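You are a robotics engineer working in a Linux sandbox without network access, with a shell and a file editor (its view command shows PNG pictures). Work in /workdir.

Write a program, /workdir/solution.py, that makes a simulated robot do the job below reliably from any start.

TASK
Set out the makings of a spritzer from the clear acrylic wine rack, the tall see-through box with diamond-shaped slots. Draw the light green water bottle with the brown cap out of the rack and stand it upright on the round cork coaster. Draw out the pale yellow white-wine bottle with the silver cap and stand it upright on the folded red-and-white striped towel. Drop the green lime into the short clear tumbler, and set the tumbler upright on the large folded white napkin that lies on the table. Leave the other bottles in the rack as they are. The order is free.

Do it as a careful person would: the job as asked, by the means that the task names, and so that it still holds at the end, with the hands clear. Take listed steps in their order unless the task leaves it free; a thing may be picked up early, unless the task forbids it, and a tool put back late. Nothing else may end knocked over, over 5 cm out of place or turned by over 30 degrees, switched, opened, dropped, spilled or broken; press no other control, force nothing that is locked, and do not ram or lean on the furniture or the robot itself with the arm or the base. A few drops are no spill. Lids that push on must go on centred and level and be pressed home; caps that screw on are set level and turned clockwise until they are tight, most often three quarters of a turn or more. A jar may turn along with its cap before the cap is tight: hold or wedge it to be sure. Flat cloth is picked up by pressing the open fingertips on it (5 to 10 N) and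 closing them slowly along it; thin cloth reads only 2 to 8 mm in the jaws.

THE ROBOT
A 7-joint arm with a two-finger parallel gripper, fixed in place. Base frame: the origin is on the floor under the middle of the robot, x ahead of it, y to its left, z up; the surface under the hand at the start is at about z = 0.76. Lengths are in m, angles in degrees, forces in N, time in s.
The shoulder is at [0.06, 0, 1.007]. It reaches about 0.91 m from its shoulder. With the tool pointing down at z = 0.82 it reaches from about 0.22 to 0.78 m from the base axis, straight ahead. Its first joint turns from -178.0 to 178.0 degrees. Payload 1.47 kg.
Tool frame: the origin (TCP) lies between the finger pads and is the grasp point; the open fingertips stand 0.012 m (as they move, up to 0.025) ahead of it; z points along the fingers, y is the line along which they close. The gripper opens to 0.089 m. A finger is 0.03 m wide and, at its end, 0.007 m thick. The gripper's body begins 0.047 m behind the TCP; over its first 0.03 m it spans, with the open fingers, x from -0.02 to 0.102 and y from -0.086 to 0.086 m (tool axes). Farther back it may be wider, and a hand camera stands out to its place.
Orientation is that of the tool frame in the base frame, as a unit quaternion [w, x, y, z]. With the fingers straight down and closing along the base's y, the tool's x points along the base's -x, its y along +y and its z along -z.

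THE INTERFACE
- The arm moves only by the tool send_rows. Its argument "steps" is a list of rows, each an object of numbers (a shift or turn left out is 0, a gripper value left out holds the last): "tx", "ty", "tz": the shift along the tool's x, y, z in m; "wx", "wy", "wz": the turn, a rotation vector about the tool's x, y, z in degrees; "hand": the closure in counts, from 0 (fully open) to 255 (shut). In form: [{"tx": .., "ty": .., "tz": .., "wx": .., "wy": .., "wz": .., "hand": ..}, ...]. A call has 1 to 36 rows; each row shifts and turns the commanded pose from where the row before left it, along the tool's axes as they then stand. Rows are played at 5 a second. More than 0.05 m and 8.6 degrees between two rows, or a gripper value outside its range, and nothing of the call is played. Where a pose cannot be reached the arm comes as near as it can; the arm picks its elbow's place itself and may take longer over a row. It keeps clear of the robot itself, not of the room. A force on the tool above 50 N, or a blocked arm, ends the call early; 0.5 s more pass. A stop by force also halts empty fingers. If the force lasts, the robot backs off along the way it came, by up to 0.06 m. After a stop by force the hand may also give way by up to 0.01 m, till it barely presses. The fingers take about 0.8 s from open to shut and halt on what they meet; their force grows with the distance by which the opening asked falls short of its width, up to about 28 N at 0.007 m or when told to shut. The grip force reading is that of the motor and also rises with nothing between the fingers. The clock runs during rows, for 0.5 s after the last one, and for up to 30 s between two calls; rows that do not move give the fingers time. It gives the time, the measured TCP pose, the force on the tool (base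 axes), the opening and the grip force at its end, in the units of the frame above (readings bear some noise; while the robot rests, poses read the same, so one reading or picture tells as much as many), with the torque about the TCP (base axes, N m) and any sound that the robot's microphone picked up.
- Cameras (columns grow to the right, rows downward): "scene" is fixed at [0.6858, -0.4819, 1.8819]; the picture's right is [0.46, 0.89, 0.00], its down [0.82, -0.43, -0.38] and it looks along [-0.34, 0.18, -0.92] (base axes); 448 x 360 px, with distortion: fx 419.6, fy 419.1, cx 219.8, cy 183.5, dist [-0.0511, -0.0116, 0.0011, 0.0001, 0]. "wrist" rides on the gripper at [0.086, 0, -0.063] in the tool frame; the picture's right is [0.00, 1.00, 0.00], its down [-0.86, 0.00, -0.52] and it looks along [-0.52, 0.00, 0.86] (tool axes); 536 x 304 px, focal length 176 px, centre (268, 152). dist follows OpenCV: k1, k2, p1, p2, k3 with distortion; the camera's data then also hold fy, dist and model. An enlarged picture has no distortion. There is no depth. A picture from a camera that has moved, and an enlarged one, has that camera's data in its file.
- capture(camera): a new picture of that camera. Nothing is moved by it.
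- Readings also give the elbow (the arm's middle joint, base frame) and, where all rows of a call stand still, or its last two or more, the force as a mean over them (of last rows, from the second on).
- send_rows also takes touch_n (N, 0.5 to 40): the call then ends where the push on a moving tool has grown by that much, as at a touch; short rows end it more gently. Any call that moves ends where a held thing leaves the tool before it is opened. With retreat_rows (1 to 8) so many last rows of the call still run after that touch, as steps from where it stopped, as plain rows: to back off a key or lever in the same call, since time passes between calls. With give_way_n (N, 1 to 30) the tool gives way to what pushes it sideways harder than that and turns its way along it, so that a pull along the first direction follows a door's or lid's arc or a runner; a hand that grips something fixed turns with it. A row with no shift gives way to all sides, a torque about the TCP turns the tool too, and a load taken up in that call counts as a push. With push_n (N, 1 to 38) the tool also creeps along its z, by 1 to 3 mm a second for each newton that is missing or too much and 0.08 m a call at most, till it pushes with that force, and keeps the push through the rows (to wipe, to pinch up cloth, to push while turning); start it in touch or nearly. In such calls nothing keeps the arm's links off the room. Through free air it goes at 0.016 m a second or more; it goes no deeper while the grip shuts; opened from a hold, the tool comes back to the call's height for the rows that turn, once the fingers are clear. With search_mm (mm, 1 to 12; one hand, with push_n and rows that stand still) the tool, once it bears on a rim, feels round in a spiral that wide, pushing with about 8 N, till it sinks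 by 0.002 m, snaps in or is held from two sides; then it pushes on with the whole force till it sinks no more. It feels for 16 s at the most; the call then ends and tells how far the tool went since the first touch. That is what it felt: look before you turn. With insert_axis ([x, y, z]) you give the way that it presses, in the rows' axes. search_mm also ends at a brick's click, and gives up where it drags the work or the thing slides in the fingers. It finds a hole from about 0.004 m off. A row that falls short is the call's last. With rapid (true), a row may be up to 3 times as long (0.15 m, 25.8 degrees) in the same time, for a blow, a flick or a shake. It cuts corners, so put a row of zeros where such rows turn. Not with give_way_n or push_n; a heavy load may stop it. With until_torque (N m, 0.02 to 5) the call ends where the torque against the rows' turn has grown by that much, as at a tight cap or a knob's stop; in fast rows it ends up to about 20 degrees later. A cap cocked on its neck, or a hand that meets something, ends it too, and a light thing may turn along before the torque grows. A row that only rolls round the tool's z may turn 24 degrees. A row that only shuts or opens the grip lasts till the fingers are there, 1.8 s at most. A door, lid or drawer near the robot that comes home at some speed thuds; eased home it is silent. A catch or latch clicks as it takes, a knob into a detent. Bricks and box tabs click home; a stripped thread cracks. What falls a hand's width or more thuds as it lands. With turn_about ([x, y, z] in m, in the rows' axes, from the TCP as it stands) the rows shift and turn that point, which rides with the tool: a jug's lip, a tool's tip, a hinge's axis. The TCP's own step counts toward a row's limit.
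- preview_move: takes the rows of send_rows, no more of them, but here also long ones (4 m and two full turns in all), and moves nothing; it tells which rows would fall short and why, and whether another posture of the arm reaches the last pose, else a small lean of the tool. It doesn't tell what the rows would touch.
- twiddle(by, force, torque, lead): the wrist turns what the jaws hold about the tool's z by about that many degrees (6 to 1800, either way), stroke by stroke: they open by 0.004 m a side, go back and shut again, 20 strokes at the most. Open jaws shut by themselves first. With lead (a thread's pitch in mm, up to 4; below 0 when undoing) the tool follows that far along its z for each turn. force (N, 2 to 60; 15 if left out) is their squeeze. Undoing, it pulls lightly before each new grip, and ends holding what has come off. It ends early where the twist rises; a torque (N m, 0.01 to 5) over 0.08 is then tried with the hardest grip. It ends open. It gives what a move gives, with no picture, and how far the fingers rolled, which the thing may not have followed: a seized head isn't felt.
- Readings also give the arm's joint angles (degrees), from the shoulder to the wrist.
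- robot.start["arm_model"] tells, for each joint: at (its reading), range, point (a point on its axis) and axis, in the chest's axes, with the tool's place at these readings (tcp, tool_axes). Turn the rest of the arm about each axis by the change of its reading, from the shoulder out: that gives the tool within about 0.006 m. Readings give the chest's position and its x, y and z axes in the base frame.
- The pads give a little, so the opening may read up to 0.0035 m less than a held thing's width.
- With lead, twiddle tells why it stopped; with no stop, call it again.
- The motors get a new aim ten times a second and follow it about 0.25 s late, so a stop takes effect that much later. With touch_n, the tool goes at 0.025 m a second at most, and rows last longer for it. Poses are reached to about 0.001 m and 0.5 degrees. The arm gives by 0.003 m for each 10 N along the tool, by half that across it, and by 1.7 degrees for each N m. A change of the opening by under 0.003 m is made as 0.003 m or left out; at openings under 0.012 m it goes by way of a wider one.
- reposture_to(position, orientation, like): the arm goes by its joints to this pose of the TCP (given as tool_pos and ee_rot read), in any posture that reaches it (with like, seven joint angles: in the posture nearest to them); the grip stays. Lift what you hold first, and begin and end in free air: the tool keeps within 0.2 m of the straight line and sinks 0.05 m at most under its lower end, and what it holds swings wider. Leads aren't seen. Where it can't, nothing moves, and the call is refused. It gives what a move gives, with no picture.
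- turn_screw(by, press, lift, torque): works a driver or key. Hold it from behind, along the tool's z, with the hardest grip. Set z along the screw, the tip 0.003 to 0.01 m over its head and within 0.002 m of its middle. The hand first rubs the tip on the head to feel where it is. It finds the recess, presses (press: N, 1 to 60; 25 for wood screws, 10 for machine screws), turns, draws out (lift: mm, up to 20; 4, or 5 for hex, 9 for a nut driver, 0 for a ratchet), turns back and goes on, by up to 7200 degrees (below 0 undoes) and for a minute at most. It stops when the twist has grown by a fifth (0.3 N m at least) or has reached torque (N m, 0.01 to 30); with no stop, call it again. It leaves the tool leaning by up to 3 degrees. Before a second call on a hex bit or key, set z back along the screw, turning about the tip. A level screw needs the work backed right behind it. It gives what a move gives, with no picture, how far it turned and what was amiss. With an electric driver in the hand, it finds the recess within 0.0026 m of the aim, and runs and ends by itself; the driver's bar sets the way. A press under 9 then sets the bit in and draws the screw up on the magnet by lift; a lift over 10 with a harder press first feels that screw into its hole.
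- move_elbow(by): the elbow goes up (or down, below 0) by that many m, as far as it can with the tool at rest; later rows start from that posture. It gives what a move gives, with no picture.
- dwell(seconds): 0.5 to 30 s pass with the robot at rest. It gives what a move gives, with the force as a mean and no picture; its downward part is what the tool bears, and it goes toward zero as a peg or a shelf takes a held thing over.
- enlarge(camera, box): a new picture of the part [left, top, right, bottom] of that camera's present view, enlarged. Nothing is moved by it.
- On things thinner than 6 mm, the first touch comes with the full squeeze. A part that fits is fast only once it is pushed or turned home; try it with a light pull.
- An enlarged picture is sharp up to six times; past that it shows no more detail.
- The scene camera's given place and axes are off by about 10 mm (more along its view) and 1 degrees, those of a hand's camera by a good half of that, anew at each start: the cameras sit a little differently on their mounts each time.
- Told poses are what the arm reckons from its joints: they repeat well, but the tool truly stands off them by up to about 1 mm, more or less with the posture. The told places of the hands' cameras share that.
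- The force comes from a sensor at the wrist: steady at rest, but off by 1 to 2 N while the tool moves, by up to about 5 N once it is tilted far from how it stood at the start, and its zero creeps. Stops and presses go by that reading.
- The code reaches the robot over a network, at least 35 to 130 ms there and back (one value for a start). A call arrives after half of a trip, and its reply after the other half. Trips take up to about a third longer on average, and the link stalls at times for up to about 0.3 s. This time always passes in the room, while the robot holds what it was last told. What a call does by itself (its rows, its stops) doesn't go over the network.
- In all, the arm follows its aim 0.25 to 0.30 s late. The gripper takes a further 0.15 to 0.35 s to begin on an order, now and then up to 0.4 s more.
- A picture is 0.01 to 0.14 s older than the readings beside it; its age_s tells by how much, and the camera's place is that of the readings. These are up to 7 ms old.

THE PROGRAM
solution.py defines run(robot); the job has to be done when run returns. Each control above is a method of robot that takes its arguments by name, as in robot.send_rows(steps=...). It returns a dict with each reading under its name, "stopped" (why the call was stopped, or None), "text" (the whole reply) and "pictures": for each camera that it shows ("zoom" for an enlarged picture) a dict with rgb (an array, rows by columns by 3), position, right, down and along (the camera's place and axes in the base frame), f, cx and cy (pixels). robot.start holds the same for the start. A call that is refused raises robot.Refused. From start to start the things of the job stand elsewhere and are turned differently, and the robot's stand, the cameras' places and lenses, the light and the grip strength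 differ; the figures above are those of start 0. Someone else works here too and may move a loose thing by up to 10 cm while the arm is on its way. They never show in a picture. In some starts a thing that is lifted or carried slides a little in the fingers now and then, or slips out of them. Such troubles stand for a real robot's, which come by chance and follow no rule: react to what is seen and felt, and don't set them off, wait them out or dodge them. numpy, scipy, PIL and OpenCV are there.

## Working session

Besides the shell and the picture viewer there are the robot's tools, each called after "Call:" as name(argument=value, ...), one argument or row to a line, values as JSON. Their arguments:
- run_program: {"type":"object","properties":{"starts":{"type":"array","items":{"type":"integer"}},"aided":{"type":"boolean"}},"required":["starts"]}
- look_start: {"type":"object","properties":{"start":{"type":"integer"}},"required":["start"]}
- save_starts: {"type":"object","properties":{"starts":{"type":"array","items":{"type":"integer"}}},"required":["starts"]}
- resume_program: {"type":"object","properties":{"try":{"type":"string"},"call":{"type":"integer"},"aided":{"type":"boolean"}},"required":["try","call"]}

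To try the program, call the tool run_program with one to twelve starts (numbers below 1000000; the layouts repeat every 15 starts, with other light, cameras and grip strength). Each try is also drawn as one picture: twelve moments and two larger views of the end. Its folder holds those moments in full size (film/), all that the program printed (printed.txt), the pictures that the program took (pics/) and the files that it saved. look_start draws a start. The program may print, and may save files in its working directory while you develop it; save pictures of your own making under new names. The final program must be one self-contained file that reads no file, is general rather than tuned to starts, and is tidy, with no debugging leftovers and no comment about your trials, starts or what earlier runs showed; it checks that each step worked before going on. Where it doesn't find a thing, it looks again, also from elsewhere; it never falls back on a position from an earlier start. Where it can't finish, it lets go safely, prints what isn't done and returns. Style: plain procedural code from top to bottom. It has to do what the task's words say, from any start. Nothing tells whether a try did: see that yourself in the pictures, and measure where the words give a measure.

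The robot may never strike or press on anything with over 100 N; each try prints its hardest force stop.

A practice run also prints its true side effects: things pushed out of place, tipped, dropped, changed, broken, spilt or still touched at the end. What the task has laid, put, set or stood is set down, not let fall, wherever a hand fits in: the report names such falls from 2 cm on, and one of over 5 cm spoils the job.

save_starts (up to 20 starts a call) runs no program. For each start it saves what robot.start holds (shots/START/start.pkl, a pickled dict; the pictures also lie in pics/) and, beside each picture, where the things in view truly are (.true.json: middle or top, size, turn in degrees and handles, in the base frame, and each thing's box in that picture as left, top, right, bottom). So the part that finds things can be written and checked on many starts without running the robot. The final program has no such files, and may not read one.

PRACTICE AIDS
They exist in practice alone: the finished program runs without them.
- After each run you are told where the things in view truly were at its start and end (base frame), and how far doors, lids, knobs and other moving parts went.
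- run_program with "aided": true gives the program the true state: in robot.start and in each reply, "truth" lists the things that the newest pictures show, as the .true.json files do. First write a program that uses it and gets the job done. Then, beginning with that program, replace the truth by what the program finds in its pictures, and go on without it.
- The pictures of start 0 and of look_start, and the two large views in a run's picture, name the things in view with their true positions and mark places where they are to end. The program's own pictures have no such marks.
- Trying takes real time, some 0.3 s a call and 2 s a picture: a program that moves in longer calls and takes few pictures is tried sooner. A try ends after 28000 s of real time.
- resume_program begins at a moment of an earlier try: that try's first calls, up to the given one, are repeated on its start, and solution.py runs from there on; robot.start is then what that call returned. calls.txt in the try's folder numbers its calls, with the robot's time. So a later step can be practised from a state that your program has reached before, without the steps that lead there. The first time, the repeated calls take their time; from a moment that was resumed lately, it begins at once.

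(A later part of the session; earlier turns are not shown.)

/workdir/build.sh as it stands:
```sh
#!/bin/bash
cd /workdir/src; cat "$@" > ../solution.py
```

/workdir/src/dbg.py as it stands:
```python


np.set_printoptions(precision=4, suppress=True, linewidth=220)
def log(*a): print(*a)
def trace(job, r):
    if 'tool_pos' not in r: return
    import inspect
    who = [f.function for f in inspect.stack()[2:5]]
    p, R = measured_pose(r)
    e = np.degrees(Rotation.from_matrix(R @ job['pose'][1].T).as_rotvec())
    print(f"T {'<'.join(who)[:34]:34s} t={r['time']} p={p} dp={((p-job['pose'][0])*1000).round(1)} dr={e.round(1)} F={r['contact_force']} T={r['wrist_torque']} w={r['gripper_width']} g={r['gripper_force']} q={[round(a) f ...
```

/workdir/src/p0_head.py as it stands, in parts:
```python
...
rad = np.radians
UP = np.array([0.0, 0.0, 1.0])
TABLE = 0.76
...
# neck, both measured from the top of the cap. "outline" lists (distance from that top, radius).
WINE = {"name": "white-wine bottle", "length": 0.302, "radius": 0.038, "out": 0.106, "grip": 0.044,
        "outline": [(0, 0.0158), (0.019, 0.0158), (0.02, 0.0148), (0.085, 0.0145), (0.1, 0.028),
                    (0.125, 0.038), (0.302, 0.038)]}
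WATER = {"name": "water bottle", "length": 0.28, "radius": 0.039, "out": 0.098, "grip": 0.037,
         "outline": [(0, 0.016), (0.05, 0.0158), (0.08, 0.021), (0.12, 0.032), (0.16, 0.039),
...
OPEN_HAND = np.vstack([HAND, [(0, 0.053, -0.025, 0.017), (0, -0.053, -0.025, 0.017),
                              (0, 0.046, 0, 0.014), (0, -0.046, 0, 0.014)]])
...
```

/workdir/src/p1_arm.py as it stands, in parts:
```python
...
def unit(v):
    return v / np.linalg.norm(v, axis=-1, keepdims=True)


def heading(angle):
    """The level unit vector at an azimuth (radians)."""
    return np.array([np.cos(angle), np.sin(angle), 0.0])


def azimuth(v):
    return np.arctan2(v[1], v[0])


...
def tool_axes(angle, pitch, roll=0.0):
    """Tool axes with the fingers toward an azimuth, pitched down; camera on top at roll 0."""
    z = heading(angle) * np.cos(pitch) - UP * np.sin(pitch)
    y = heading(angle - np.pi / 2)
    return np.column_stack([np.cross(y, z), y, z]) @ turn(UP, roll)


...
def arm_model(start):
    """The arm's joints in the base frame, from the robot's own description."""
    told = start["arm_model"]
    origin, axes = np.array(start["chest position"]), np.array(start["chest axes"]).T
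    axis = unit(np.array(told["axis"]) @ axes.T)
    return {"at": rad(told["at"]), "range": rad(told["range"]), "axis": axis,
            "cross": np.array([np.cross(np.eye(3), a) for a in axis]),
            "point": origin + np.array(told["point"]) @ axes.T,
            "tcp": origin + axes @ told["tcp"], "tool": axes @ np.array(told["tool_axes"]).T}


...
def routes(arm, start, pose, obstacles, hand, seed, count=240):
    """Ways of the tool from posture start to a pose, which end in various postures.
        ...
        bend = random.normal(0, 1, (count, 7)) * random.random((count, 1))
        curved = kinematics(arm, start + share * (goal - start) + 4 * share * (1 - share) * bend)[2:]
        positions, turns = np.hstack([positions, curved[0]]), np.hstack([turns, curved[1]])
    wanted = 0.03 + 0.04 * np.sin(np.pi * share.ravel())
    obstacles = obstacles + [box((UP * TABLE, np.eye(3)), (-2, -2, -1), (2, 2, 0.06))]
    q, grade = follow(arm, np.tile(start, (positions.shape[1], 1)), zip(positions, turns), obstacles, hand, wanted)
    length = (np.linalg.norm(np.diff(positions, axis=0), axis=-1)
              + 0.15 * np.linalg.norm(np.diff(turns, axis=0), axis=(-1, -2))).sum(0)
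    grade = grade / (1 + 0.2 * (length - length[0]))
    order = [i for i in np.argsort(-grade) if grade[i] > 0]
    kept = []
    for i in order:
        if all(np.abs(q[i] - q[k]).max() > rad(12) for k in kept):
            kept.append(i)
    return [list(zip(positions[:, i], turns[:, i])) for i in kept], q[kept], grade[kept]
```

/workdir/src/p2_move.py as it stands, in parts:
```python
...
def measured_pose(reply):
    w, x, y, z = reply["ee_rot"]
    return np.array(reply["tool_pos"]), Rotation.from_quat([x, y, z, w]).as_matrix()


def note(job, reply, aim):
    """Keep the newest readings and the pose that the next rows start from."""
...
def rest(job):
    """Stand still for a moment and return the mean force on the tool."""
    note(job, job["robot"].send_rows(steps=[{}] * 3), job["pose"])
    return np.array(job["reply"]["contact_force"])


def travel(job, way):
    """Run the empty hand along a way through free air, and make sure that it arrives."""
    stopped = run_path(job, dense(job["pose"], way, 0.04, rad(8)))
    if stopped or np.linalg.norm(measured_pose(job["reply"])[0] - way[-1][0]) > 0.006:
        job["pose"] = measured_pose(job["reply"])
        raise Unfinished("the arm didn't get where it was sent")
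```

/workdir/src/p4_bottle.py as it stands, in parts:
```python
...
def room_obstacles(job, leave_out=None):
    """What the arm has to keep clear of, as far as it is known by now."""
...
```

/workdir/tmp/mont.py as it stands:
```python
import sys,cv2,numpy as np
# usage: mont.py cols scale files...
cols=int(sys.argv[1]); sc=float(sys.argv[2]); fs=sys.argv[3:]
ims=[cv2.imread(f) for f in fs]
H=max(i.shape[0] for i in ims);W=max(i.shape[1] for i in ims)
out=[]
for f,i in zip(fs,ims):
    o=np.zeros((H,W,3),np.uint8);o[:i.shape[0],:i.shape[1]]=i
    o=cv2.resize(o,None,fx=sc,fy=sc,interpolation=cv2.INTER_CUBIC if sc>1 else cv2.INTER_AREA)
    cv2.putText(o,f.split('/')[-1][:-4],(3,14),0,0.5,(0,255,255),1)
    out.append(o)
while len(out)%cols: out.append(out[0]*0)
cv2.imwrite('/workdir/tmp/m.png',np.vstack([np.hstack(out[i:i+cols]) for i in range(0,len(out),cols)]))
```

```bash
cd /workdir; cat > tmp/pr.sh <<'E'
#!/bin/bash
sed -E 's/^T //; s/<+(run|module|_run).{0,22} t=/ t=/; s/ q=\[.*\] / /; s/stopped in row//; s/; the comm.*//; s/ dp=\[[^]]*\] dr=\[[^]]*\]//' "$1/printed.txt" | cut -c1-${2:-170} | grep -v '^ *$'
E
chmod +x tmp/pr.sh
sed -i 's/"length": 0.302, "radius": 0.038, "out": 0.106, "grip": 0.044/"length": 0.305, "radius": 0.038, "out": 0.106, "grip": 0.055/; s/"length": 0.28, "radius": 0.039, "out": 0.098, "grip": 0.037/"length": 0.2835, "radius": 0.039, "out": 0.098, "grip": 0.048/' src/p0_head.py
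./build.sh p0_head.py p1_arm.py p2_move.py p4_bottle.py dbg.py t1.py; grep -n '"grip":' solution.py
```

```text
17:WINE = {"name": "white-wine bottle", "length": 0.305, "radius": 0.038, "out": 0.106, "grip": 0.055,
20:WATER = {"name": "water bottle", "length": 0.2835, "radius": 0.039, "out": 0.098, "grip": 0.048,
```

Call:
run_program(
  starts=[3],
  aided=true,
)

```text
start 3: the program ran to its end; ended at 139 s after 87 calls; force stops 0; side effects: none; picture: runs/012_start3/film.png
truly, at the start (base frame, m): mineral water bottle middle [0.613, -0.654, 1.128], turned 45.0 degrees; coaster middle [0.4, -0.489, 0.763], turned 38.0 degrees; lime middle [0.68, -0.206, 0.783], turned -91.0 degrees; tumbler middle [0.573, -0.105, 0.806], turned -96.0 degrees; folded napkin middle [0.439, -0.25, 0.763], turned -113.0 degrees; white wine bottle middle [0.722, -0.547, 1.128], turned 45.0 degrees; folded tea towel middle [0.232, -0.589, 0.768], turned -135.0 degrees; screw cap middle [0.62, -0.445, 1.127], turned 45.0 degrees; screw cap middle [0.518, -0.559, 1.127], turned 45.0 degrees; foil capsule middle [0.523, -0.565, 0.979], turned 45.0 degrees; screw cap middle [0.579, -0.512, 0.9], turned 45.0 degrees
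truly, at the end (base frame, m): mineral water bottle middle [0.406, -0.49, 0.906], turned 4.0 degrees; coaster middle [0.401, -0.488, 0.763], turned 38.0 degrees; lime middle [0.68, -0.206, 0.783], turned -91.0 degrees; tumbler middle [0.573, -0.105, 0.806], turned -96.0 degrees; folded napkin middle [0.439, -0.25, 0.763], turned -113.0 degrees; white wine bottle middle [0.232, -0.586, 0.923], turned 2.0 degrees; folded tea towel middle [0.232, -0.589, 0.766], turned -135.0 degrees; screw cap middle [0.406, -0.49, 1.04], turned 4.0 degrees; screw cap middle [0.232, -0.586, 1.068], turned 2.0 degrees; foil capsule middle [0.523, -0.564, 0.979], turned 45.0 degrees; screw cap middle [0.579, -0.512, 0.9], turned 45.0 degrees; wine glass middle [0.318, -0.757, 0.862], turned -135.0 degrees; black-labelled wine bottle middle [0.612, -0.653, 0.979], turned 45.0 degrees; acrylic wine rack middle [0.703, -0.636, 1.072], turned -135.0 degrees; red wine bottle middle [0.681, -0.614, 0.9], turned 45.0 degrees; wine glass middle [0.378, -0.859, 0.862], turned -135.0 degrees
54]  
   TRUE [([0.406, -0.49, 0.906], 0, [0.766, 1.046]), ([0.401, -0.488, 0.763], 0, [0.76, 0.766])]
T set_jaws<run<<module>              t=135.0 p=[ 0.3998 -0.49    1.014 ] dp=[-0.2  0.2  0.2] dr=[-0.   0.1 -0. ] F=[0.5, 0.0, 0.3] T=[-0.01, 0.07, 0.01] w=0.0543 g=0.0 q=[49, -48, -95, 102, -18, 51, -54]  
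   TRUE [([0.406, -0.49, 0.906], 0, [0.766, 1.046]), ([0.401, -0.488, 0.763], 0, [0.76, 0.766])]
T set_jaws<run<<module>              t=136.8 p=[ 0.3998 -0.49    1.014 ] dp=[-0.2  0.2  0.2] dr=[-0.   0.1 -0. ] F=[0.6, -0.2, 0.0] T=[0.01, 0.06, 0.02] w=0.0883 g=0.0 q=[49, -48, -95, 102, -18, 51, -54]  
   TRUE [([0.406, -0.49, 0.906], 0, [0.766, 1.046]), ([0.401, -0.488, 0.763], 0, [0.76, 0.766])]
T run_path<move<run                  t=138.5 p=[ 0.3542 -0.4935  1.0696] dp=[0. 0. 0.] dr=[0. 0. 0.] F=[0.6, -0.3, 0.2] T=[0.02, 0.08, 0.03] w=0.0883 g=0.1 q=[42, -46, -88, 99, -16, 61, -56]  
   TRUE [([0.406, -0.49, 0.906], 0, [0.766, 1.046]), ([0.401, -0.488, 0.763], 0, [0.76, 0.766])]
```

```bash
cd /workdir; tmp/pr.sh runs/012_start3
```

```text
run<<module> t=0.0 p=[ 0.4273 -0.2242  1.1191] F=[0.0, 0.0, 0.0] T=[0.0, 0.0, 0.0] w=0.0888 g=0.1  
plan 0.40 1 38.0 [  68.  -68.  -95.  114.  -47.  -15. -114.] [0.31 0.77 0.97 0.   1.  ]
run_path<travel t=8.6 p=[ 0.3448 -0.1258  1.8144] F=[0.7, 0.2, -3.0] T=[-0.18, -0.36, -0.03] w=0.0888 g=0.2  
run_path<travel t=17.2 p=[ 0.177  -0.5908  1.5118] F=[0.6, -0.1, -3.2] T=[-0.34, -0.34, 0.0] w=0.0888 g=0.0  
run_path<travel t=21.5 p=[ 0.5846 -0.4121  1.1282] F=[1.4, 0.5, -1.3] T=[-0.06, -0.16, -0.07] w=0.0888 g=0.1  
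run_path<move t=23.5 p=[ 0.6474 -0.4751  1.1283] F=[-2.0, 2.6, -3.3] T=[-0.08, -0.27, -0.05] w=0.0888 g=0.0  
set_jaws t=25.1 p=[ 0.6476 -0.476   1.1262] F=[-2.5, 2.1, -1.5] T=[-0.09, -0.2, -0.03] w=0.0297 g=27.9  
run_path t=27.2 p=[ 0.6199 -0.4473  1.1481] F=[2.1, -0.9, -7.6] T=[0.15, 0.03, 0.02] w=0.0292 g=27.2  
run_path t=30.4 p=[ 0.5761 -0.4029  1.1856] F=[-0.2, 0.3, -9.5] T=[0.66, 0.56, 0.03] w=0.0292 g=27.5  
run_path t=33.4 p=[ 0.5597 -0.3864  1.2244] F=[0.6, -0.3, -11.8] T=[0.95, 1.0, -0.05] w=0.0305 g=28.2  
run_path t=35.1 p=[ 0.559  -0.3846  1.2543] F=[1.0, -0.9, -12.2] T=[0.97, 1.03, 0.05] w=0.0308 g=27.8  
run_path t=36.5 p=[ 0.5641 -0.3899  1.2799] F=[0.7, -0.5, -12.4] T=[0.92, 0.95, 0.03] w=0.0313 g=27.9  
   TRUE [([0.625, -0.446, 1.215], 51, [1.09, 1.34]), ([0.232, -0.589, 0.768], 0, [0.76, 0.777])]
run_path t=37.9 p=[ 0.571  -0.3977  1.3015] F=[0.9, -0.5, -12.2] T=[0.8, 0.91, 0.0] w=0.0308 g=28.2  
   TRUE [([0.627, -0.448, 1.227], 44, [1.092, 1.363]), ([0.232, -0.589, 0.768], 0, [0.76, 0.777])]
run_path t=40.2 p=[ 0.5376 -0.3635  1.2965] F=[0.1, -0.6, -11.5] T=[0.68, 0.85, 0.03] w=0.0289 g=28.2  
   TRUE [([0.584, -0.404, 1.21], 34, [1.064, 1.356]), ([0.232, -0.589, 0.768], 0, [0.76, 0.777])]
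run_path t=42.4 p=[ 0.5047 -0.3294  1.2811] F=[0.7, -0.1, -11.2] T=[0.43, 0.6, 0.01] w=0.0289 g=27.7  
run_path t=44.6 p=[ 0.469  -0.296   1.2513] F=[0.4, -0.6, -11.2] T=[0.15, 0.37, 0.03] w=0.0289 g=27.1  
run_path t=47.7 p=[ 0.4349 -0.2633  1.2101] F=[0.3, 0.2, -10.9] T=[-0.16, 0.14, -0.01] w=0.0289 g=27.6  
   TRUE [([0.438, -0.257, 1.1], 2, [0.948, 1.252]), ([0.232, -0.589, 0.768], 0, [0.76, 0.777])]
rest<run t=49.0 p=[ 0.4351 -0.2638  1.2096] F=[0.2, 0.4, -11.0] T=[-0.18, 0.12, -0.03] w=0.0289 g=28.0  
[0.9651] [-0.6981] [0.]
run_path t=56.8 p=[ 0.2311 -0.5887  1.0728] F=[0.5, -0.2, -11.3] T=[0.01, 0.15, 0.02] w=0.0284 g=27.7  
rest<run t=58.0 p=[ 0.2312 -0.5886  1.0729] F=[0.8, -0.3, -11.4] T=[0.0, 0.17, 0.03] w=0.0284 g=28.2  
   TRUE [([0.236, -0.588, 0.958], 2, [0.805, 1.11]), ([0.232, -0.589, 0.768], 0, [0.76, 0.777])]
run_path<move t=59.7 p=[ 0.231  -0.5883  1.0433] F=[-0.2, 0.2, -1.1] T=[0.07, 0.05, 0.05] w=0.0284 g=27.7  
rest<run t=60.9 p=[ 0.2306 -0.588   1.0425] F=[-0.2, 0.1, 1.0] T=[-0.04, -0.06, 0.03] w=0.0284 g=27.9  
run_path<move t=62.2 p=[ 0.2306 -0.5879  1.0425] F=[0.1, -0.4, -2.6] T=[-0.03, -0.03, 0.04] w=0.0284 g=27.8  4: the force on the tool changed by as much as was asked
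run_path t=63.2 p=[ 0.2301 -0.5881  1.0433] F=[-0.6, 0.0, 0.1] T=[0.0, -0.01, 0.03] w=0.0284 g=28.0  
rest<run t=64.4 p=[ 0.23   -0.5881  1.0432] F=[-0.6, 0.2, 0.5] T=[-0.03, -0.05, 0.02] w=0.0284 g=27.8  
   TRUE [([0.236, -0.587, 0.928], 1, [0.776, 1.08]), ([0.232, -0.589, 0.768], 0, [0.76, 0.777])]
set_jaws t=67.2 p=[ 0.2277 -0.5883  1.0435] F=[0.8, -0.5, 0.0] T=[0.03, 0.1, 0.06] w=0.0373 g=0.1  
   TRUE [([0.232, -0.586, 0.923], 0, [0.772, 1.074]), ([0.232, -0.589, 0.766], 0, [0.758, 0.774])]
set_jaws t=68.2 p=[ 0.2277 -0.5882  1.0433] F=[0.7, -0.3, 0.0] T=[0.01, 0.09, 0.03] w=0.0432 g=0.0  
   TRUE [([0.232, -0.586, 0.923], 0, [0.772, 1.074]), ([0.232, -0.589, 0.766], 0, [0.758, 0.774])]
set_jaws t=69.5 p=[ 0.2277 -0.5882  1.0433] F=[0.8, -0.4, 0.1] T=[0.03, 0.11, 0.04] w=0.054 g=0.1  
   TRUE [([0.232, -0.586, 0.923], 0, [0.772, 1.074]), ([0.232, -0.589, 0.766], 0, [0.758, 0.774])]
set_jaws t=70.9 p=[ 0.2277 -0.5883  1.0433] F=[0.7, -0.3, 0.0] T=[0.02, 0.09, 0.03] w=0.0888 g=0.0  
   TRUE [([0.232, -0.586, 0.923], 0, [0.772, 1.074]), ([0.232, -0.589, 0.766], 0, [0.758, 0.774])]
run_path<move t=72.6 p=[ 0.1861 -0.5926  1.0989] F=[0.5, -0.3, 0.0] T=[0.02, 0.07, 0.02] w=0.0888 g=0.1  
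   TRUE [([0.232, -0.586, 0.923], 0, [0.772, 1.074]), ([0.232, -0.589, 0.766], 0, [0.758, 0.774])]
plan 0.31 1 38.0 [  56.  -91.  -80.  108.  -44.   13. -133.] [0.87 0.5  0.97 0.   5.  ]
run_path<travel t=81.4 p=[ 0.3881 -0.573   1.2161] F=[0.9, -0.3, -2.0] T=[-0.11, -0.27, 0.04] w=0.0888 g=0.1  
run_path<travel t=82.8 p=[ 0.4783 -0.5224  1.1277] F=[0.7, 0.3, -1.1] T=[-0.05, -0.17, -0.04] w=0.0888 g=0.0  
run_path<move t=84.6 p=[ 0.5415 -0.5864  1.1268] F=[0.6, 0.0, -1.6] T=[-0.06, -0.22, 0.0] w=0.0888 g=0.0  
set_jaws t=87.8 p=[ 0.5414 -0.5866  1.1271] F=[0.5, 0.3, -1.8] T=[-0.02, -0.18, 0.02] w=0.0343 g=28.1  
run_path t=89.4 p=[ 0.5202 -0.5651  1.1474] F=[2.2, -1.8, -6.6] T=[0.05, -0.14, 0.0] w=0.034 g=27.4  
run_path t=91.8 p=[ 0.4763 -0.5211  1.1827] F=[2.8, -1.8, -6.9] T=[0.12, 0.06, 0.05] w=0.034 g=26.8  
run_path t=94.0 p=[ 0.4587 -0.5032  1.2201] F=[2.2, -1.1, -6.8] T=[0.17, 0.06, 0.0] w=0.0335 g=26.5  
run_path t=95.7 p=[ 0.4577 -0.5017  1.2467] F=[2.1, -1.4, -7.9] T=[0.28, 0.31, 0.05] w=0.0335 g=25.3  
run_path t=97.2 p=[ 0.4611 -0.5055  1.2705] F=[0.9, 0.6, -8.6] T=[0.63, 0.52, 0.18] w=0.0332 g=25.3  
   TRUE [([0.519, -0.558, 1.208], 50, [1.086, 1.329])]
run_path t=98.7 p=[ 0.4681 -0.5116  1.2888] F=[0.6, -0.4, -11.4] T=[0.74, 0.79, 0.05] w=0.0332 g=24.9  
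   TRUE [([0.52, -0.558, 1.216], 42, [1.085, 1.347])]
run_path t=101.8 p=[ 0.4346 -0.4793  1.2852] F=[0.5, 0.0, -11.0] T=[0.56, 0.66, 0.01] w=0.0332 g=25.1  
   TRUE [([0.477, -0.515, 1.201], 32, [1.06, 1.342])]
run_path t=104.8 p=[ 0.4013 -0.4461  1.2683] F=[1.0, 0.0, -10.4] T=[0.31, 0.54, 0.0] w=0.0332 g=24.7  
run_path t=107.8 p=[ 0.3679 -0.4118  1.2402] F=[0.4, -0.2, -10.3] T=[0.13, 0.3, 0.03] w=0.0332 g=24.4  
run_path t=110.7 p=[ 0.3349 -0.3788  1.2009] F=[0.2, 0.1, -10.3] T=[-0.11, 0.11, -0.03] w=0.0308 g=27.5  
   TRUE [([0.34, -0.374, 1.093], 1, [0.953, 1.234]), ([0.4, -0.489, 0.763], 0, [0.76, 0.766])]
rest<run t=112.0 p=[ 0.3349 -0.3787  1.2009] F=[-0.1, 0.1, -10.0] T=[-0.12, 0.09, -0.03] w=0.0308 g=27.5  
[0.9651] [-0.6981] [0.]
run_path t=119.8 p=[ 0.3994 -0.4902  1.0511] F=[0.3, -0.3, -10.4] T=[-0.01, 0.16, 0.03] w=0.0308 g=27.6  
rest<run t=121.0 p=[ 0.3999 -0.4897  1.0514] F=[0.5, -0.4, -10.9] T=[0.03, 0.11, 0.04] w=0.0308 g=27.6  
   TRUE [([0.407, -0.49, 0.944], 1, [0.803, 1.085]), ([0.4, -0.489, 0.763], 0, [0.76, 0.766])]
run_path<move t=122.7 p=[ 0.4004 -0.4895  1.0167] F=[0.5, -0.1, -10.3] T=[-0.02, 0.15, 0.0] w=0.0308 g=26.9  
rest<run t=123.9 p=[ 0.4006 -0.4893  1.0165] F=[0.5, -0.3, -10.5] T=[0.02, 0.14, 0.02] w=0.0308 g=28.0  
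run_path<move t=125.4 p=[ 0.4007 -0.4897  1.0142] F=[0.3, -0.6, -8.4] T=[-0.02, 0.09, 0.03] w=0.0308 g=27.7  4: the force on the tool changed by as much as was asked
run_path t=126.4 p=[ 0.4004 -0.4892  1.0141] F=[0.3, -0.7, -7.8] T=[-0.04, 0.12, 0.03] w=0.0308 g=27.5  
run_path t=127.4 p=[ 0.4    -0.4901  1.014 ] F=[0.2, -0.2, -4.9] T=[0.05, 0.08, 0.03] w=0.0308 g=27.6  
run_path t=128.4 p=[ 0.4    -0.4902  1.0138] F=[-0.3, -0.2, -1.6] T=[0.06, 0.03, 0.03] w=0.0308 g=27.4  
rest<run t=129.6 p=[ 0.3999 -0.4901  1.0137] F=[-0.1, -0.5, -0.8] T=[0.05, 0.01, 0.04] w=0.0308 g=27.6  
   TRUE [([0.408, -0.49, 0.906], 1, [0.765, 1.047]), ([0.4, -0.488, 0.763], 0, [0.759, 0.766])]
set_jaws t=132.5 p=[ 0.3998 -0.4901  1.0142] F=[0.4, 0.1, 0.2] T=[-0.03, 0.05, -0.01] w=0.0365 g=0.1  
   TRUE [([0.406, -0.49, 0.906], 0, [0.766, 1.046]), ([0.401, -0.488, 0.763], 0, [0.76, 0.766])]
set_jaws t=133.5 p=[ 0.3998 -0.49    1.014 ] F=[0.5, 0.1, 0.4] T=[-0.02, 0.09, -0.01] w=0.0435 g=0.0  
   TRUE [([0.406, -0.49, 0.906], 0, [0.766, 1.046]), ([0.401, -0.488, 0.763], 0, [0.76, 0.766])]
set_jaws t=135.0 p=[ 0.3998 -0.49    1.014 ] F=[0.5, 0.0, 0.3] T=[-0.01, 0.07, 0.01] w=0.0543 g=0.0  
   TRUE [([0.406, -0.49, 0.906], 0, [0.766, 1.046]), ([0.401, -0.488, 0.763], 0, [0.76, 0.766])]
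set_jaws t=136.8 p=[ 0.3998 -0.49    1.014 ] F=[0.6, -0.2, 0.0] T=[0.01, 0.06, 0.02] w=0.0883 g=0.0  
   TRUE [([0.406, -0.49, 0.906], 0, [0.766, 1.046]), ([0.401, -0.488, 0.763], 0, [0.76, 0.766])]
run_path<move t=138.5 p=[ 0.3542 -0.4935  1.0696] F=[0.6, -0.3, 0.2] T=[0.02, 0.08, 0.03] w=0.0883 g=0.1  
   TRUE [([0.406, -0.49, 0.906], 0, [0.766, 1.046]), ([0.401, -0.488, 0.763], 0, [0.76, 0.766])]
```

```bash
cd /workdir; python - <<'E'
import pickle,json,numpy as np,cv2
np.set_printoptions(precision=3,suppress=True,linewidth=200)
ims=[]
for s in range(15):
    st=pickle.load(open(f'shots/{s}/start.pkl','rb'))
    c=st['pictures']['scene'];w=st['pictures']['wrist']
    p=np.array(c['position']);a=np.array(c['along']);hit=p+a*(0.76-p[2])/a[2]
    T={t['name']:t for cam in ('scene','wrist') for t in json.load(open(f'shots/{s}/pics/000_{cam}.true.json'))['things']}
    def az(n):
        if n not in T: return '   -     '
        v=np.array(T[n]['centre'])-[.06,0,0]; return '%4.0f/%.2f'%(np.degrees(np.arctan2(v[1],v[0])),np.hypot(*v[:2]))
    print(s,p,'aim %.0f %.2f'%(np.degrees(np.arctan2(hit[1],hit[0])),np.hypot(*hit[:2])),'f',c['f'],w['f'],w['rgb'].shape,w['cx'],w['cy'],[az(n) for n in ('coaster','lime','tumbler','folded napkin','folded tea towel')],T['coaster']['foot_top_z'][0],np.array(st['tool_pos']))
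    ims.append(cv2.resize(w['rgb'][160:304,118:418,::-1],None,fx=1.7,fy=1.7,interpolation=cv2.INTER_CUBIC))
print(c.keys(),w.keys())
cv2.imwrite('tmp/m.png',np.vstack([np.hstack(ims[i:i+3]) for i in range(0,15,3)]))
E
```

```text
0 [ 0.686 -0.482  1.882] aim -44 0.38 f 419.6 175.9 (304, 536, 3) 268.0 152.0 [' -35/0.52', ' -30/0.67', ' -12/0.50', ' -61/0.39', ' -74/0.61'] 0.76 [ 0.056 -0.366  1.16 ]
1 [ 0.626 -0.379  1.876] aim -50 0.49 f 362.7 175.9 (304, 536, 3) 268.0 152.0 [' -72/0.46', ' -26/0.73', ' -36/0.71', ' -38/0.44', ' -75/0.68'] 0.76 [ 0.071 -0.423  1.066]
2 [ 0.351 -0.536  1.985] aim -41 0.27 f 355.1 175.9 (304, 536, 3) 268.0 152.0 [' -52/0.51', ' -36/0.64', '  -2/0.33', ' -51/0.30', ' -80/0.60'] 0.76 [ 0.309 -0.273  1.172]
3 [ 0.717 -0.659  1.867] aim -40 0.34 f 462.7 175.9 (304, 536, 3) 268.0 152.0 [' -55/0.60', ' -18/0.65', ' -12/0.52', ' -33/0.45', ' -74/0.61'] 0.76 [ 0.427 -0.224  1.119]
4 [ 0.828 -0.365  1.869] aim -37 0.43 f 407.9 175.9 (304, 536, 3) 268.0 152.0 [' -63/0.39', ' -25/0.73', ' -10/0.69', ' -38/0.61', ' -68/0.64'] 0.76 [ 0.266 -0.262  1.102]
5 [ 0.683 -0.132  1.878] aim -48 0.36 f 364.2 175.9 (304, 536, 3) 268.0 152.0 [' -59/0.63', ' -35/0.55', '  -6/0.55', ' -66/0.35', ' -84/0.63'] 0.76 [ 0.223 -0.445  1.146]
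6 [ 0.352 -0.504  1.902] aim -33 0.53 f 355.4 175.9 (304, 536, 3) 268.0 152.0 [' -50/0.70', ' -18/0.72', ' -10/0.51', ' -33/0.39', ' -68/0.64'] 0.76 [ 0.362 -0.021  1.135]
7 [ 0.617 -0.402  1.96 ] aim -35 0.47 f 388.3 175.9 (304, 536, 3) 268.0 152.0 [' -59/0.69', ' -20/0.61', '  -6/0.58', ' -51/0.43', ' -72/0.66'] 0.76 [ 0.225 -0.277  1.173]
8 [ 0.663 -0.804  1.91 ] aim -38 0.48 f 381.8 175.9 (304, 536, 3) 268.0 152.0 [' -64/0.77', ' -36/0.47', ' -11/0.63', ' -65/0.55', ' -75/0.68'] 0.76 [ 0.264 -0.281  1.17 ]
9 [ 0.531 -0.271  1.897] aim -31 0.43 f 357.5 175.9 (304, 536, 3) 268.0 152.0 [' -66/0.45', ' -25/0.66', '  -4/0.63', ' -27/0.38', ' -70/0.59'] 0.76 [ 0.36  -0.076  1.126]
10 [0.651 0.392 1.872] aim 8 0.48 f 332.2 175.9 (304, 536, 3) 268.0 152.0 ['  -5/0.67', '  49/0.70', '  26/0.62', '  19/0.36', ' -16/0.54'] 0.76 [0.303 0.104 1.161]
11 [ 0.257 -0.656  1.932] aim -45 0.36 f 332.0 175.9 (304, 536, 3) 268.0 152.0 [' -73/0.51', ' -28/0.64', ' -22/0.34', ' -43/0.53', ' -84/0.63'] 0.76 [ 0.341 -0.133  1.119]
12 [ 0.27  -0.435  1.996] aim -47 0.30 f 347.2 175.9 (304, 536, 3) 268.0 152.0 [' -91/0.54', ' -39/0.49', '  -9/0.40', ' -64/0.31', ' -84/0.63'] 0.76 [ 0.128 -0.353  1.093]
13 [ 0.57  -0.325  1.971] aim -32 0.40 f 374.3 175.9 (304, 536, 3) 268.0 152.0 [' -53/0.65', ' -20/0.74', '  -1/0.46', ' -36/0.40', ' -74/0.61'] 0.76 [ 0.356 -0.295  1.116]
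14 [ 0.74  -0.401  1.884] aim -38 0.32 f 462.7 175.9 (304, 536, 3) 268.0 152.0 [' -72/0.40', '  -8/0.57', '  -3/0.46', ' -46/0.39', ' -72/0.55'] 0.76 [ 0.118 -0.391  1.162]
dict_keys(['position', 'right', 'down', 'along', 'f', 'cx', 'cy', 'fy', 'dist', 'model', 'age_s', 'rgb']) dict_keys(['position', 'right', 'down', 'along', 'f', 'cx', 'cy', 'age_s', 'rgb'])
```

View /workdir/tmp/m.png

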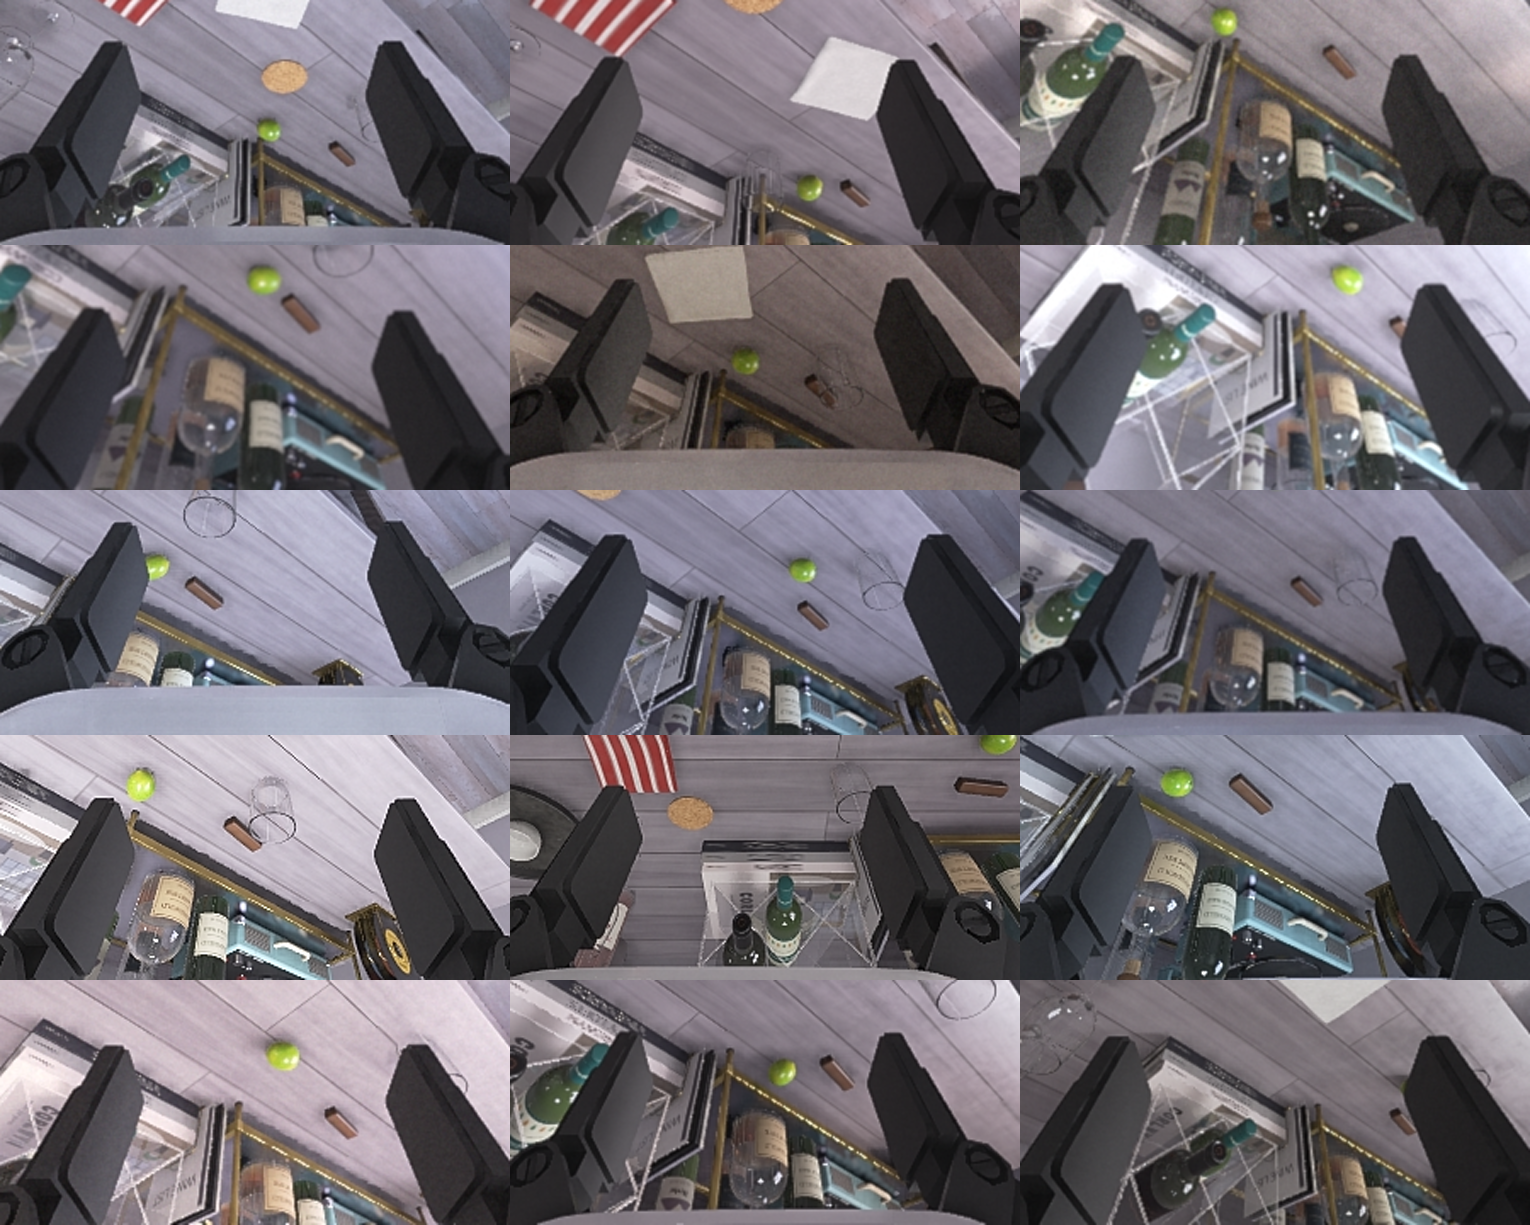

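```bash
cd /workdir; python - <<'E'
s=open('src/p1_arm.py').read()
s=s.replace('''    grade = grade / (1 + 0.2 * (length - length[0]))
''','''    grade = grade / (1 + 0.3 * (length - length[0]))
    astray = (positions[..., 2] > 1.55) | (positions @ arm["ahead"] < 0.1)
    grade[astray[8:].any(0)] = -1
''')
s=s.replace('''    axis = unit(np.array(told["axis"]) @ axes.T)
    return {''','''    axis = unit(np.array(told["axis"]) @ axes.T)
    camera = start["pictures"]["scene"]
    eye, along = np.array(camera["position"]), np.array(camera["along"])
    return {"ahead": heading(azimuth(eye + along * (TABLE - eye[2]) / along[2])),
            ''')
open('src/p1_arm.py','w').write(s)
E
cat > src/t3.py <<'E'

import pickle
def go(job,pose):
    for seed in range(3):
        ways=routes(job['arm'],job['q'],pose,room_obstacles(job),OPEN_HAND,seed,60 if not seed else 240)
        if ways[0]:
            print('route',len(ways[0]),ways[2][0])
            return travel(job,ways[0][0])
    print('NO ROUTE')
def run(robot):
    st=robot.start
    job={'robot':robot,'arm':arm_model(st),'shapes':{}}
    note(job,st,measured_pose(st))
    A=azimuth(job['arm']['ahead'])
    data=[{'pic':st['pictures']['wrist'],'pose':measured_pose(st),'truth':st['truth'],'w':st['gripper_width']}]
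    def snap(r): data.append({'pic':list(r['pictures'].values())[0],'pose':measured_pose(job['reply']),'truth':r['truth'],'w':job['reply']['gripper_width']})
    for da,r,z,dh,pitch in [(25,0.42,1.05,40,62),(-25,0.42,1.05,-35,62),(0,0.42,1.15,0,58),(-15,0.52,1.2,5,10),(15,0.52,1.2,-5,10)]:
        go(job,(heading(A+rad(da))*r+UP*z,tool_axes(A+rad(dh),rad(pitch))))
        rest(job)
        snap(robot.capture(camera='wrist'))
        if pitch<30: snap(robot.enlarge(camera='wrist',box=[134,20,402,172]))
    snap(robot.capture(camera='scene'))
    pickle.dump(data,open('data.pkl','wb'))
    print(' '*1500)
E
./build.sh p0_head.py p1_arm.py p2_move.py p4_bottle.py dbg.py t3.py
```

```text
(no output)
```

Call:
run_program(
  starts=[0,4],
  aided=true,
)

```text
start 0: the program ran to its end; ended at 57 s after 23 calls; force stops 0; side effects: none; picture: runs/013_start0/film.png
truly, at the start (base frame, m): mineral water bottle middle [0.613, -0.654, 1.128], turned 45.0 degrees; coaster middle [0.484, -0.302, 0.763], turned 50.0 degrees; lime middle [0.646, -0.335, 0.783], turned 84.0 degrees; tumbler middle [0.546, -0.106, 0.806], turned 64.0 degrees; folded napkin middle [0.248, -0.342, 0.763], turned 165.0 degrees; white wine bottle middle [0.722, -0.547, 1.128], turned 45.0 degrees; folded tea towel middle [0.232, -0.589, 0.768], turned -135.0 degrees
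truly, at the end (base frame, m): mineral water bottle middle [0.613, -0.654, 1.128], turned 45.0 degrees; coaster middle [0.484, -0.302, 0.763], turned 50.0 degrees; lime middle [0.646, -0.335, 0.783], turned 84.0 degrees; tumbler middle [0.546, -0.106, 0.806], turned 64.0 degrees; folded napkin middle [0.248, -0.342, 0.763], turned 165.0 degrees; white wine bottle middle [0.722, -0.547, 1.128], turned 45.0 degrees; folded tea towel middle [0.232, -0.589, 0.768], turned -135.0 degrees; screw cap middle [0.62, -0.445, 1.127], turned 45.0 degrees; screw cap middle [0.518, -0.559, 1.127], turned 45.0 degrees; foil capsule middle [0.523, -0.565, 0.979], turned 45.0 degrees; bottle opener middle [0.866, -0.336, 1.247], turned -60.0 degrees; screw cap middle [0.579, -0.512, 0.9], turned 45.0 degrees
4478  1.2005] dp=[-0.8 -0.7  0.5] dr=[-0.2  0.1 -0.2] F=[0.0, -0.3, -0.6] T=[-0.04, -0.08, 0.05] w=0.0887 g=0.1 q=[-132, -44, 38, 139, 110, 67, -97]  
T rest<run<<module>                  t=46.0 p=[ 0.2646 -0.4477  1.2004] dp=[-0.8 -0.6  0.4] dr=[-0.2 -0.1 -0.2] F=[-0.2, -0.6, -0.5] T=[-0.03, -0.06, 0.08] w=0.0887 g=0.1 q=[-132, -44, 38, 139, 110, 67, -97]  
route 5 1.0
T run_path<travel<go                 t=54.2 p=[ 0.4353 -0.273   1.2001] dp=[0.8 0.9 0. ] dr=[-0.  -0.1 -0.2] F=[0.1, -0.4, -0.3] T=[-0.02, -0.04, 0.03] w=0.0887 g=0.1 q=[-107, -81, 54, 144, 109, 36, -54]  
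T run_path<travel<go                 t=55.6 p=[ 0.4545 -0.2536  1.1992] dp=[ 1.   0.9 -0.8] dr=[-0.  -0.1 -0.2] F=[-0.1, -0.4, -0.2] T=[-0.02, -0.03, 0.06] w=0.0887 g=0.2 q=[-106, -83, 57, 143, 106, 34, -46]  
T rest<run<<module>                  t=56.9 p=[ 0.4542 -0.2539  1.1991] dp=[ 0.7  0.6 -0.9] dr=[ 0.1 -0.  -0.1] F=[-0.1, -0.4, -0.4] T=[-0.03, -0.05, 0.06] w=0.0887 g=0.1 q=[-106, -83, 57, 143, 106, 34, -46]

start 4: the program ran to its end; ended at 55 s after 23 calls; force stops 0; side effects: none; picture: runs/013_start4/film.png
truly, at the start (base frame, m): mineral water bottle middle [0.683, -0.654, 1.128], turned 45.0 degrees; coaster middle [0.239, -0.348, 0.763], turned -73.0 degrees; lime middle [0.723, -0.303, 0.783], turned 99.0 degrees; tumbler middle [0.735, -0.119, 0.806], turned 137.0 degrees; folded napkin middle [0.545, -0.375, 0.763], turned -85.0 degrees; white wine bottle middle [0.793, -0.547, 1.128], turned 45.0 degrees; folded tea towel middle [0.302, -0.589, 0.768], turned -135.0 degrees; screw cap middle [0.589, -0.559, 1.127], turned 45.0 degrees
truly, at the end (base frame, m): mineral water bottle middle [0.683, -0.654, 1.128], turned 45.0 degrees; coaster middle [0.239, -0.348, 0.763], turned -73.0 degrees; lime middle [0.723, -0.303, 0.783], turned 99.0 degrees; tumbler middle [0.735, -0.119, 0.806], turned 137.0 degrees; folded napkin middle [0.545, -0.375, 0.763], turned -85.0 degrees; white wine bottle middle [0.793, -0.547, 1.128], turned 45.0 degrees; folded tea towel middle [0.302, -0.589, 0.768], turned -135.0 degrees; screw cap middle [0.691, -0.445, 1.127], turned 45.0 degrees; screw cap middle [0.589, -0.559, 1.127], turned 45.0 degrees; foil capsule middle [0.594, -0.565, 0.979], turned 45.0 degrees
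[ 0.3184 -0.4103  1.1994] dp=[-0.7  0.3 -0.6] dr=[-0.2 -0.1  0.2] F=[-0.6, 0.7, 0.5] T=[-0.02, 0.08, -0.05] w=0.0887 g=0.1 q=[56, 46, -143, 140, 109, 68, -97]  
T rest<run<<module>                  t=44.5 p=[ 0.3184 -0.4102  1.1997] dp=[-0.7  0.4 -0.3] dr=[-0.1 -0.2  0.1] F=[-0.6, 0.5, 0.5] T=[-0.01, 0.09, -0.04] w=0.0887 g=0.0 q=[56, 46, -143, 140, 109, 68, -97]  
route 5 1.0
T run_path<travel<go                 t=52.5 p=[ 0.4637 -0.2167  1.1997] dp=[-1.7  0.7 -0.2] dr=[-0.4 -0.2  0.3] F=[-0.5, 0.6, 0.1] T=[-0.04, 0.04, -0.04] w=0.0887 g=0.1 q=[81, 83, -126, 145, 109, 37, -53]  
T run_path<travel<go                 t=53.9 p=[ 0.4806 -0.1955  1.1999] dp=[-1.   0.5 -0.1] dr=[-0.2 -0.2  0.6] F=[-0.5, 0.3, 0.3] T=[-0.01, 0.06, 0.0] w=0.0887 g=0.0 q=[83, 84, -124, 144, 106, 34, -46]  
T rest<run<<module>                  t=55.1 p=[ 0.4805 -0.1958  1.1998] dp=[-1.1  0.2 -0.2] dr=[-0.2 -0.2  0.6] F=[-0.5, 0.4, 0.2] T=[-0.03, 0.05, -0.02] w=0.0887 g=0.0 q=[83, 84, -124, 144, 106, 35, -46]
```

```bash
cd /workdir; cut -c1-220 runs/013_start0/printed.txt | grep -v rest; ls runs/013_start0 runs/013_start0/pics; P=runs/013_start0/pics; Q=runs/013_start4/pics; python tmp/mont.py 3 1 $(ls $P/*.png | tail -n +3 | grep -v scene) $(ls $Q/*.png | tail -n +4| grep -v scene | tail -5)
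```

```text
T run<<module><_run_code             t=0.0 p=[ 0.056  -0.3658  1.1598] dp=[0. 0. 0.] dr=[0. 0. 0.] F=[0.0, 0.0, 0.0] T=[0.0, 0.0, 0.0] w=0.0887 g=0.1 q=[-90, -19, 0, 104, 0, 95, 90]  
route 1 0.5241614629767315
T run_path<travel<go                 t=8.0 p=[ 0.3791 -0.1579  1.3539] dp=[-0.6 -0.6 -0.8] dr=[ 0.2 -0.1 -0.2] F=[0.0, -0.1, -0.5] T=[0.0, -0.06, 0.0] w=0.0887 g=0.1 q=[-101, -59, 19, 147, 124, 100, -24]  
T run_path<travel<go                 t=12.2 p=[ 0.3959 -0.1386  1.05  ] dp=[-0.5  0.3 -0. ] dr=[ 0.   0.1 -0.1] F=[0.1, 0.2, -0.4] T=[-0.02, -0.03, -0.02] w=0.0887 g=0.0 q=[-114, -82, 41, 142, 73, 106, -75]  
route 5 0.9345905494577509
T run_path<travel<go                 t=21.6 p=[ 0.1366 -0.3568  1.0767] dp=[-0.2  0.4 -0.3] dr=[0.3 0.1 0. ] F=[-0.1, -0.2, -0.2] T=[0.03, -0.01, 0.02] w=0.0887 g=0.2 q=[-146, -64, 39, 139, 54, 80, -46]  
T run_path<travel<go                 t=23.0 p=[ 0.1476 -0.3924  1.0503] dp=[-0.8  0.5  0.3] dr=[0.2 0.2 0. ] F=[0.0, -0.2, 0.2] T=[0.05, 0.01, 0.01] w=0.0887 g=0.1 q=[-148, -64, 48, 140, 60, 72, -43]  
route 3 1.0
T run_path<travel<go                 t=32.4 p=[ 0.2848 -0.3033  1.1408] dp=[-0.5 -0.   0.7] dr=[ 0.3 -0.1 -0.1] F=[-0.1, -0.2, -0.3] T=[0.01, -0.02, 0.01] w=0.0887 g=0.2 q=[-130, -66, 35, 132, 59, 88, -52]  
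T run_path<travel<go                 t=33.8 p=[ 0.3005 -0.2933  1.1506] dp=[-0.1  0.1  0.6] dr=[ 0.   0.3 -0.2] F=[-0.2, -0.5, -0.3] T=[0.04, -0.04, 0.04] w=0.0887 g=0.1 q=[-128, -66, 35, 130, 59, 89, -52]  
route 4 1.0
T run_path<travel<go                 t=43.2 p=[ 0.2679 -0.4322  1.1955] dp=[-1.  -0.4  0.4] dr=[-0.  -0.1 -0.1] F=[-0.1, -0.4, -0.9] T=[-0.05, -0.09, 0.05] w=0.0887 g=0.1 q=[-131, -48, 37, 140, 104, 67, -92]  
T run_path<travel<go                 t=44.7 p=[ 0.2646 -0.4478  1.2005] dp=[-0.8 -0.7  0.5] dr=[-0.2  0.1 -0.2] F=[0.0, -0.3, -0.6] T=[-0.04, -0.08, 0.05] w=0.0887 g=0.1 q=[-132, -44, 38, 139, 110, 67, -97]  
route 5 1.0
T run_path<travel<go                 t=54.2 p=[ 0.4353 -0.273   1.2001] dp=[0.8 0.9 0. ] dr=[-0.  -0.1 -0.2] F=[0.1, -0.4, -0.3] T=[-0.02, -0.04, 0.03] w=0.0887 g=0.1 q=[-107, -81, 54, 144, 109, 36, -54]  
T run_path<travel<go                 t=55.6 p=[ 0.4545 -0.2536  1.1992] dp=[ 1.   0.9 -0.8] dr=[-0.  -0.1 -0.2] F=[-0.1, -0.4, -0.2] T=[-0.02, -0.03, 0.06] w=0.0887 g=0.2 q=[-106, -83, 57, 143, 106, 34, -46]  
                                                                                                                                                                                                                            
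runs/013_start0:
calls.txt
data.pkl
film
film.png
pics
printed.txt
solution.py

runs/013_start0/pics:
000_scene.json
000_scene.png
000_wrist.json
000_wrist.png
006_wrist.json
006_wrist.png
011_wrist.json
011_wrist.png
016_wrist.json
016_wrist.png
021_wrist.json
021_wrist.png
022_zoom.json
022_zoom.png
027_wrist.json
027_wrist.png
028_zoom.json
028_zoom.png
029_scene.json
029_scene.png
```

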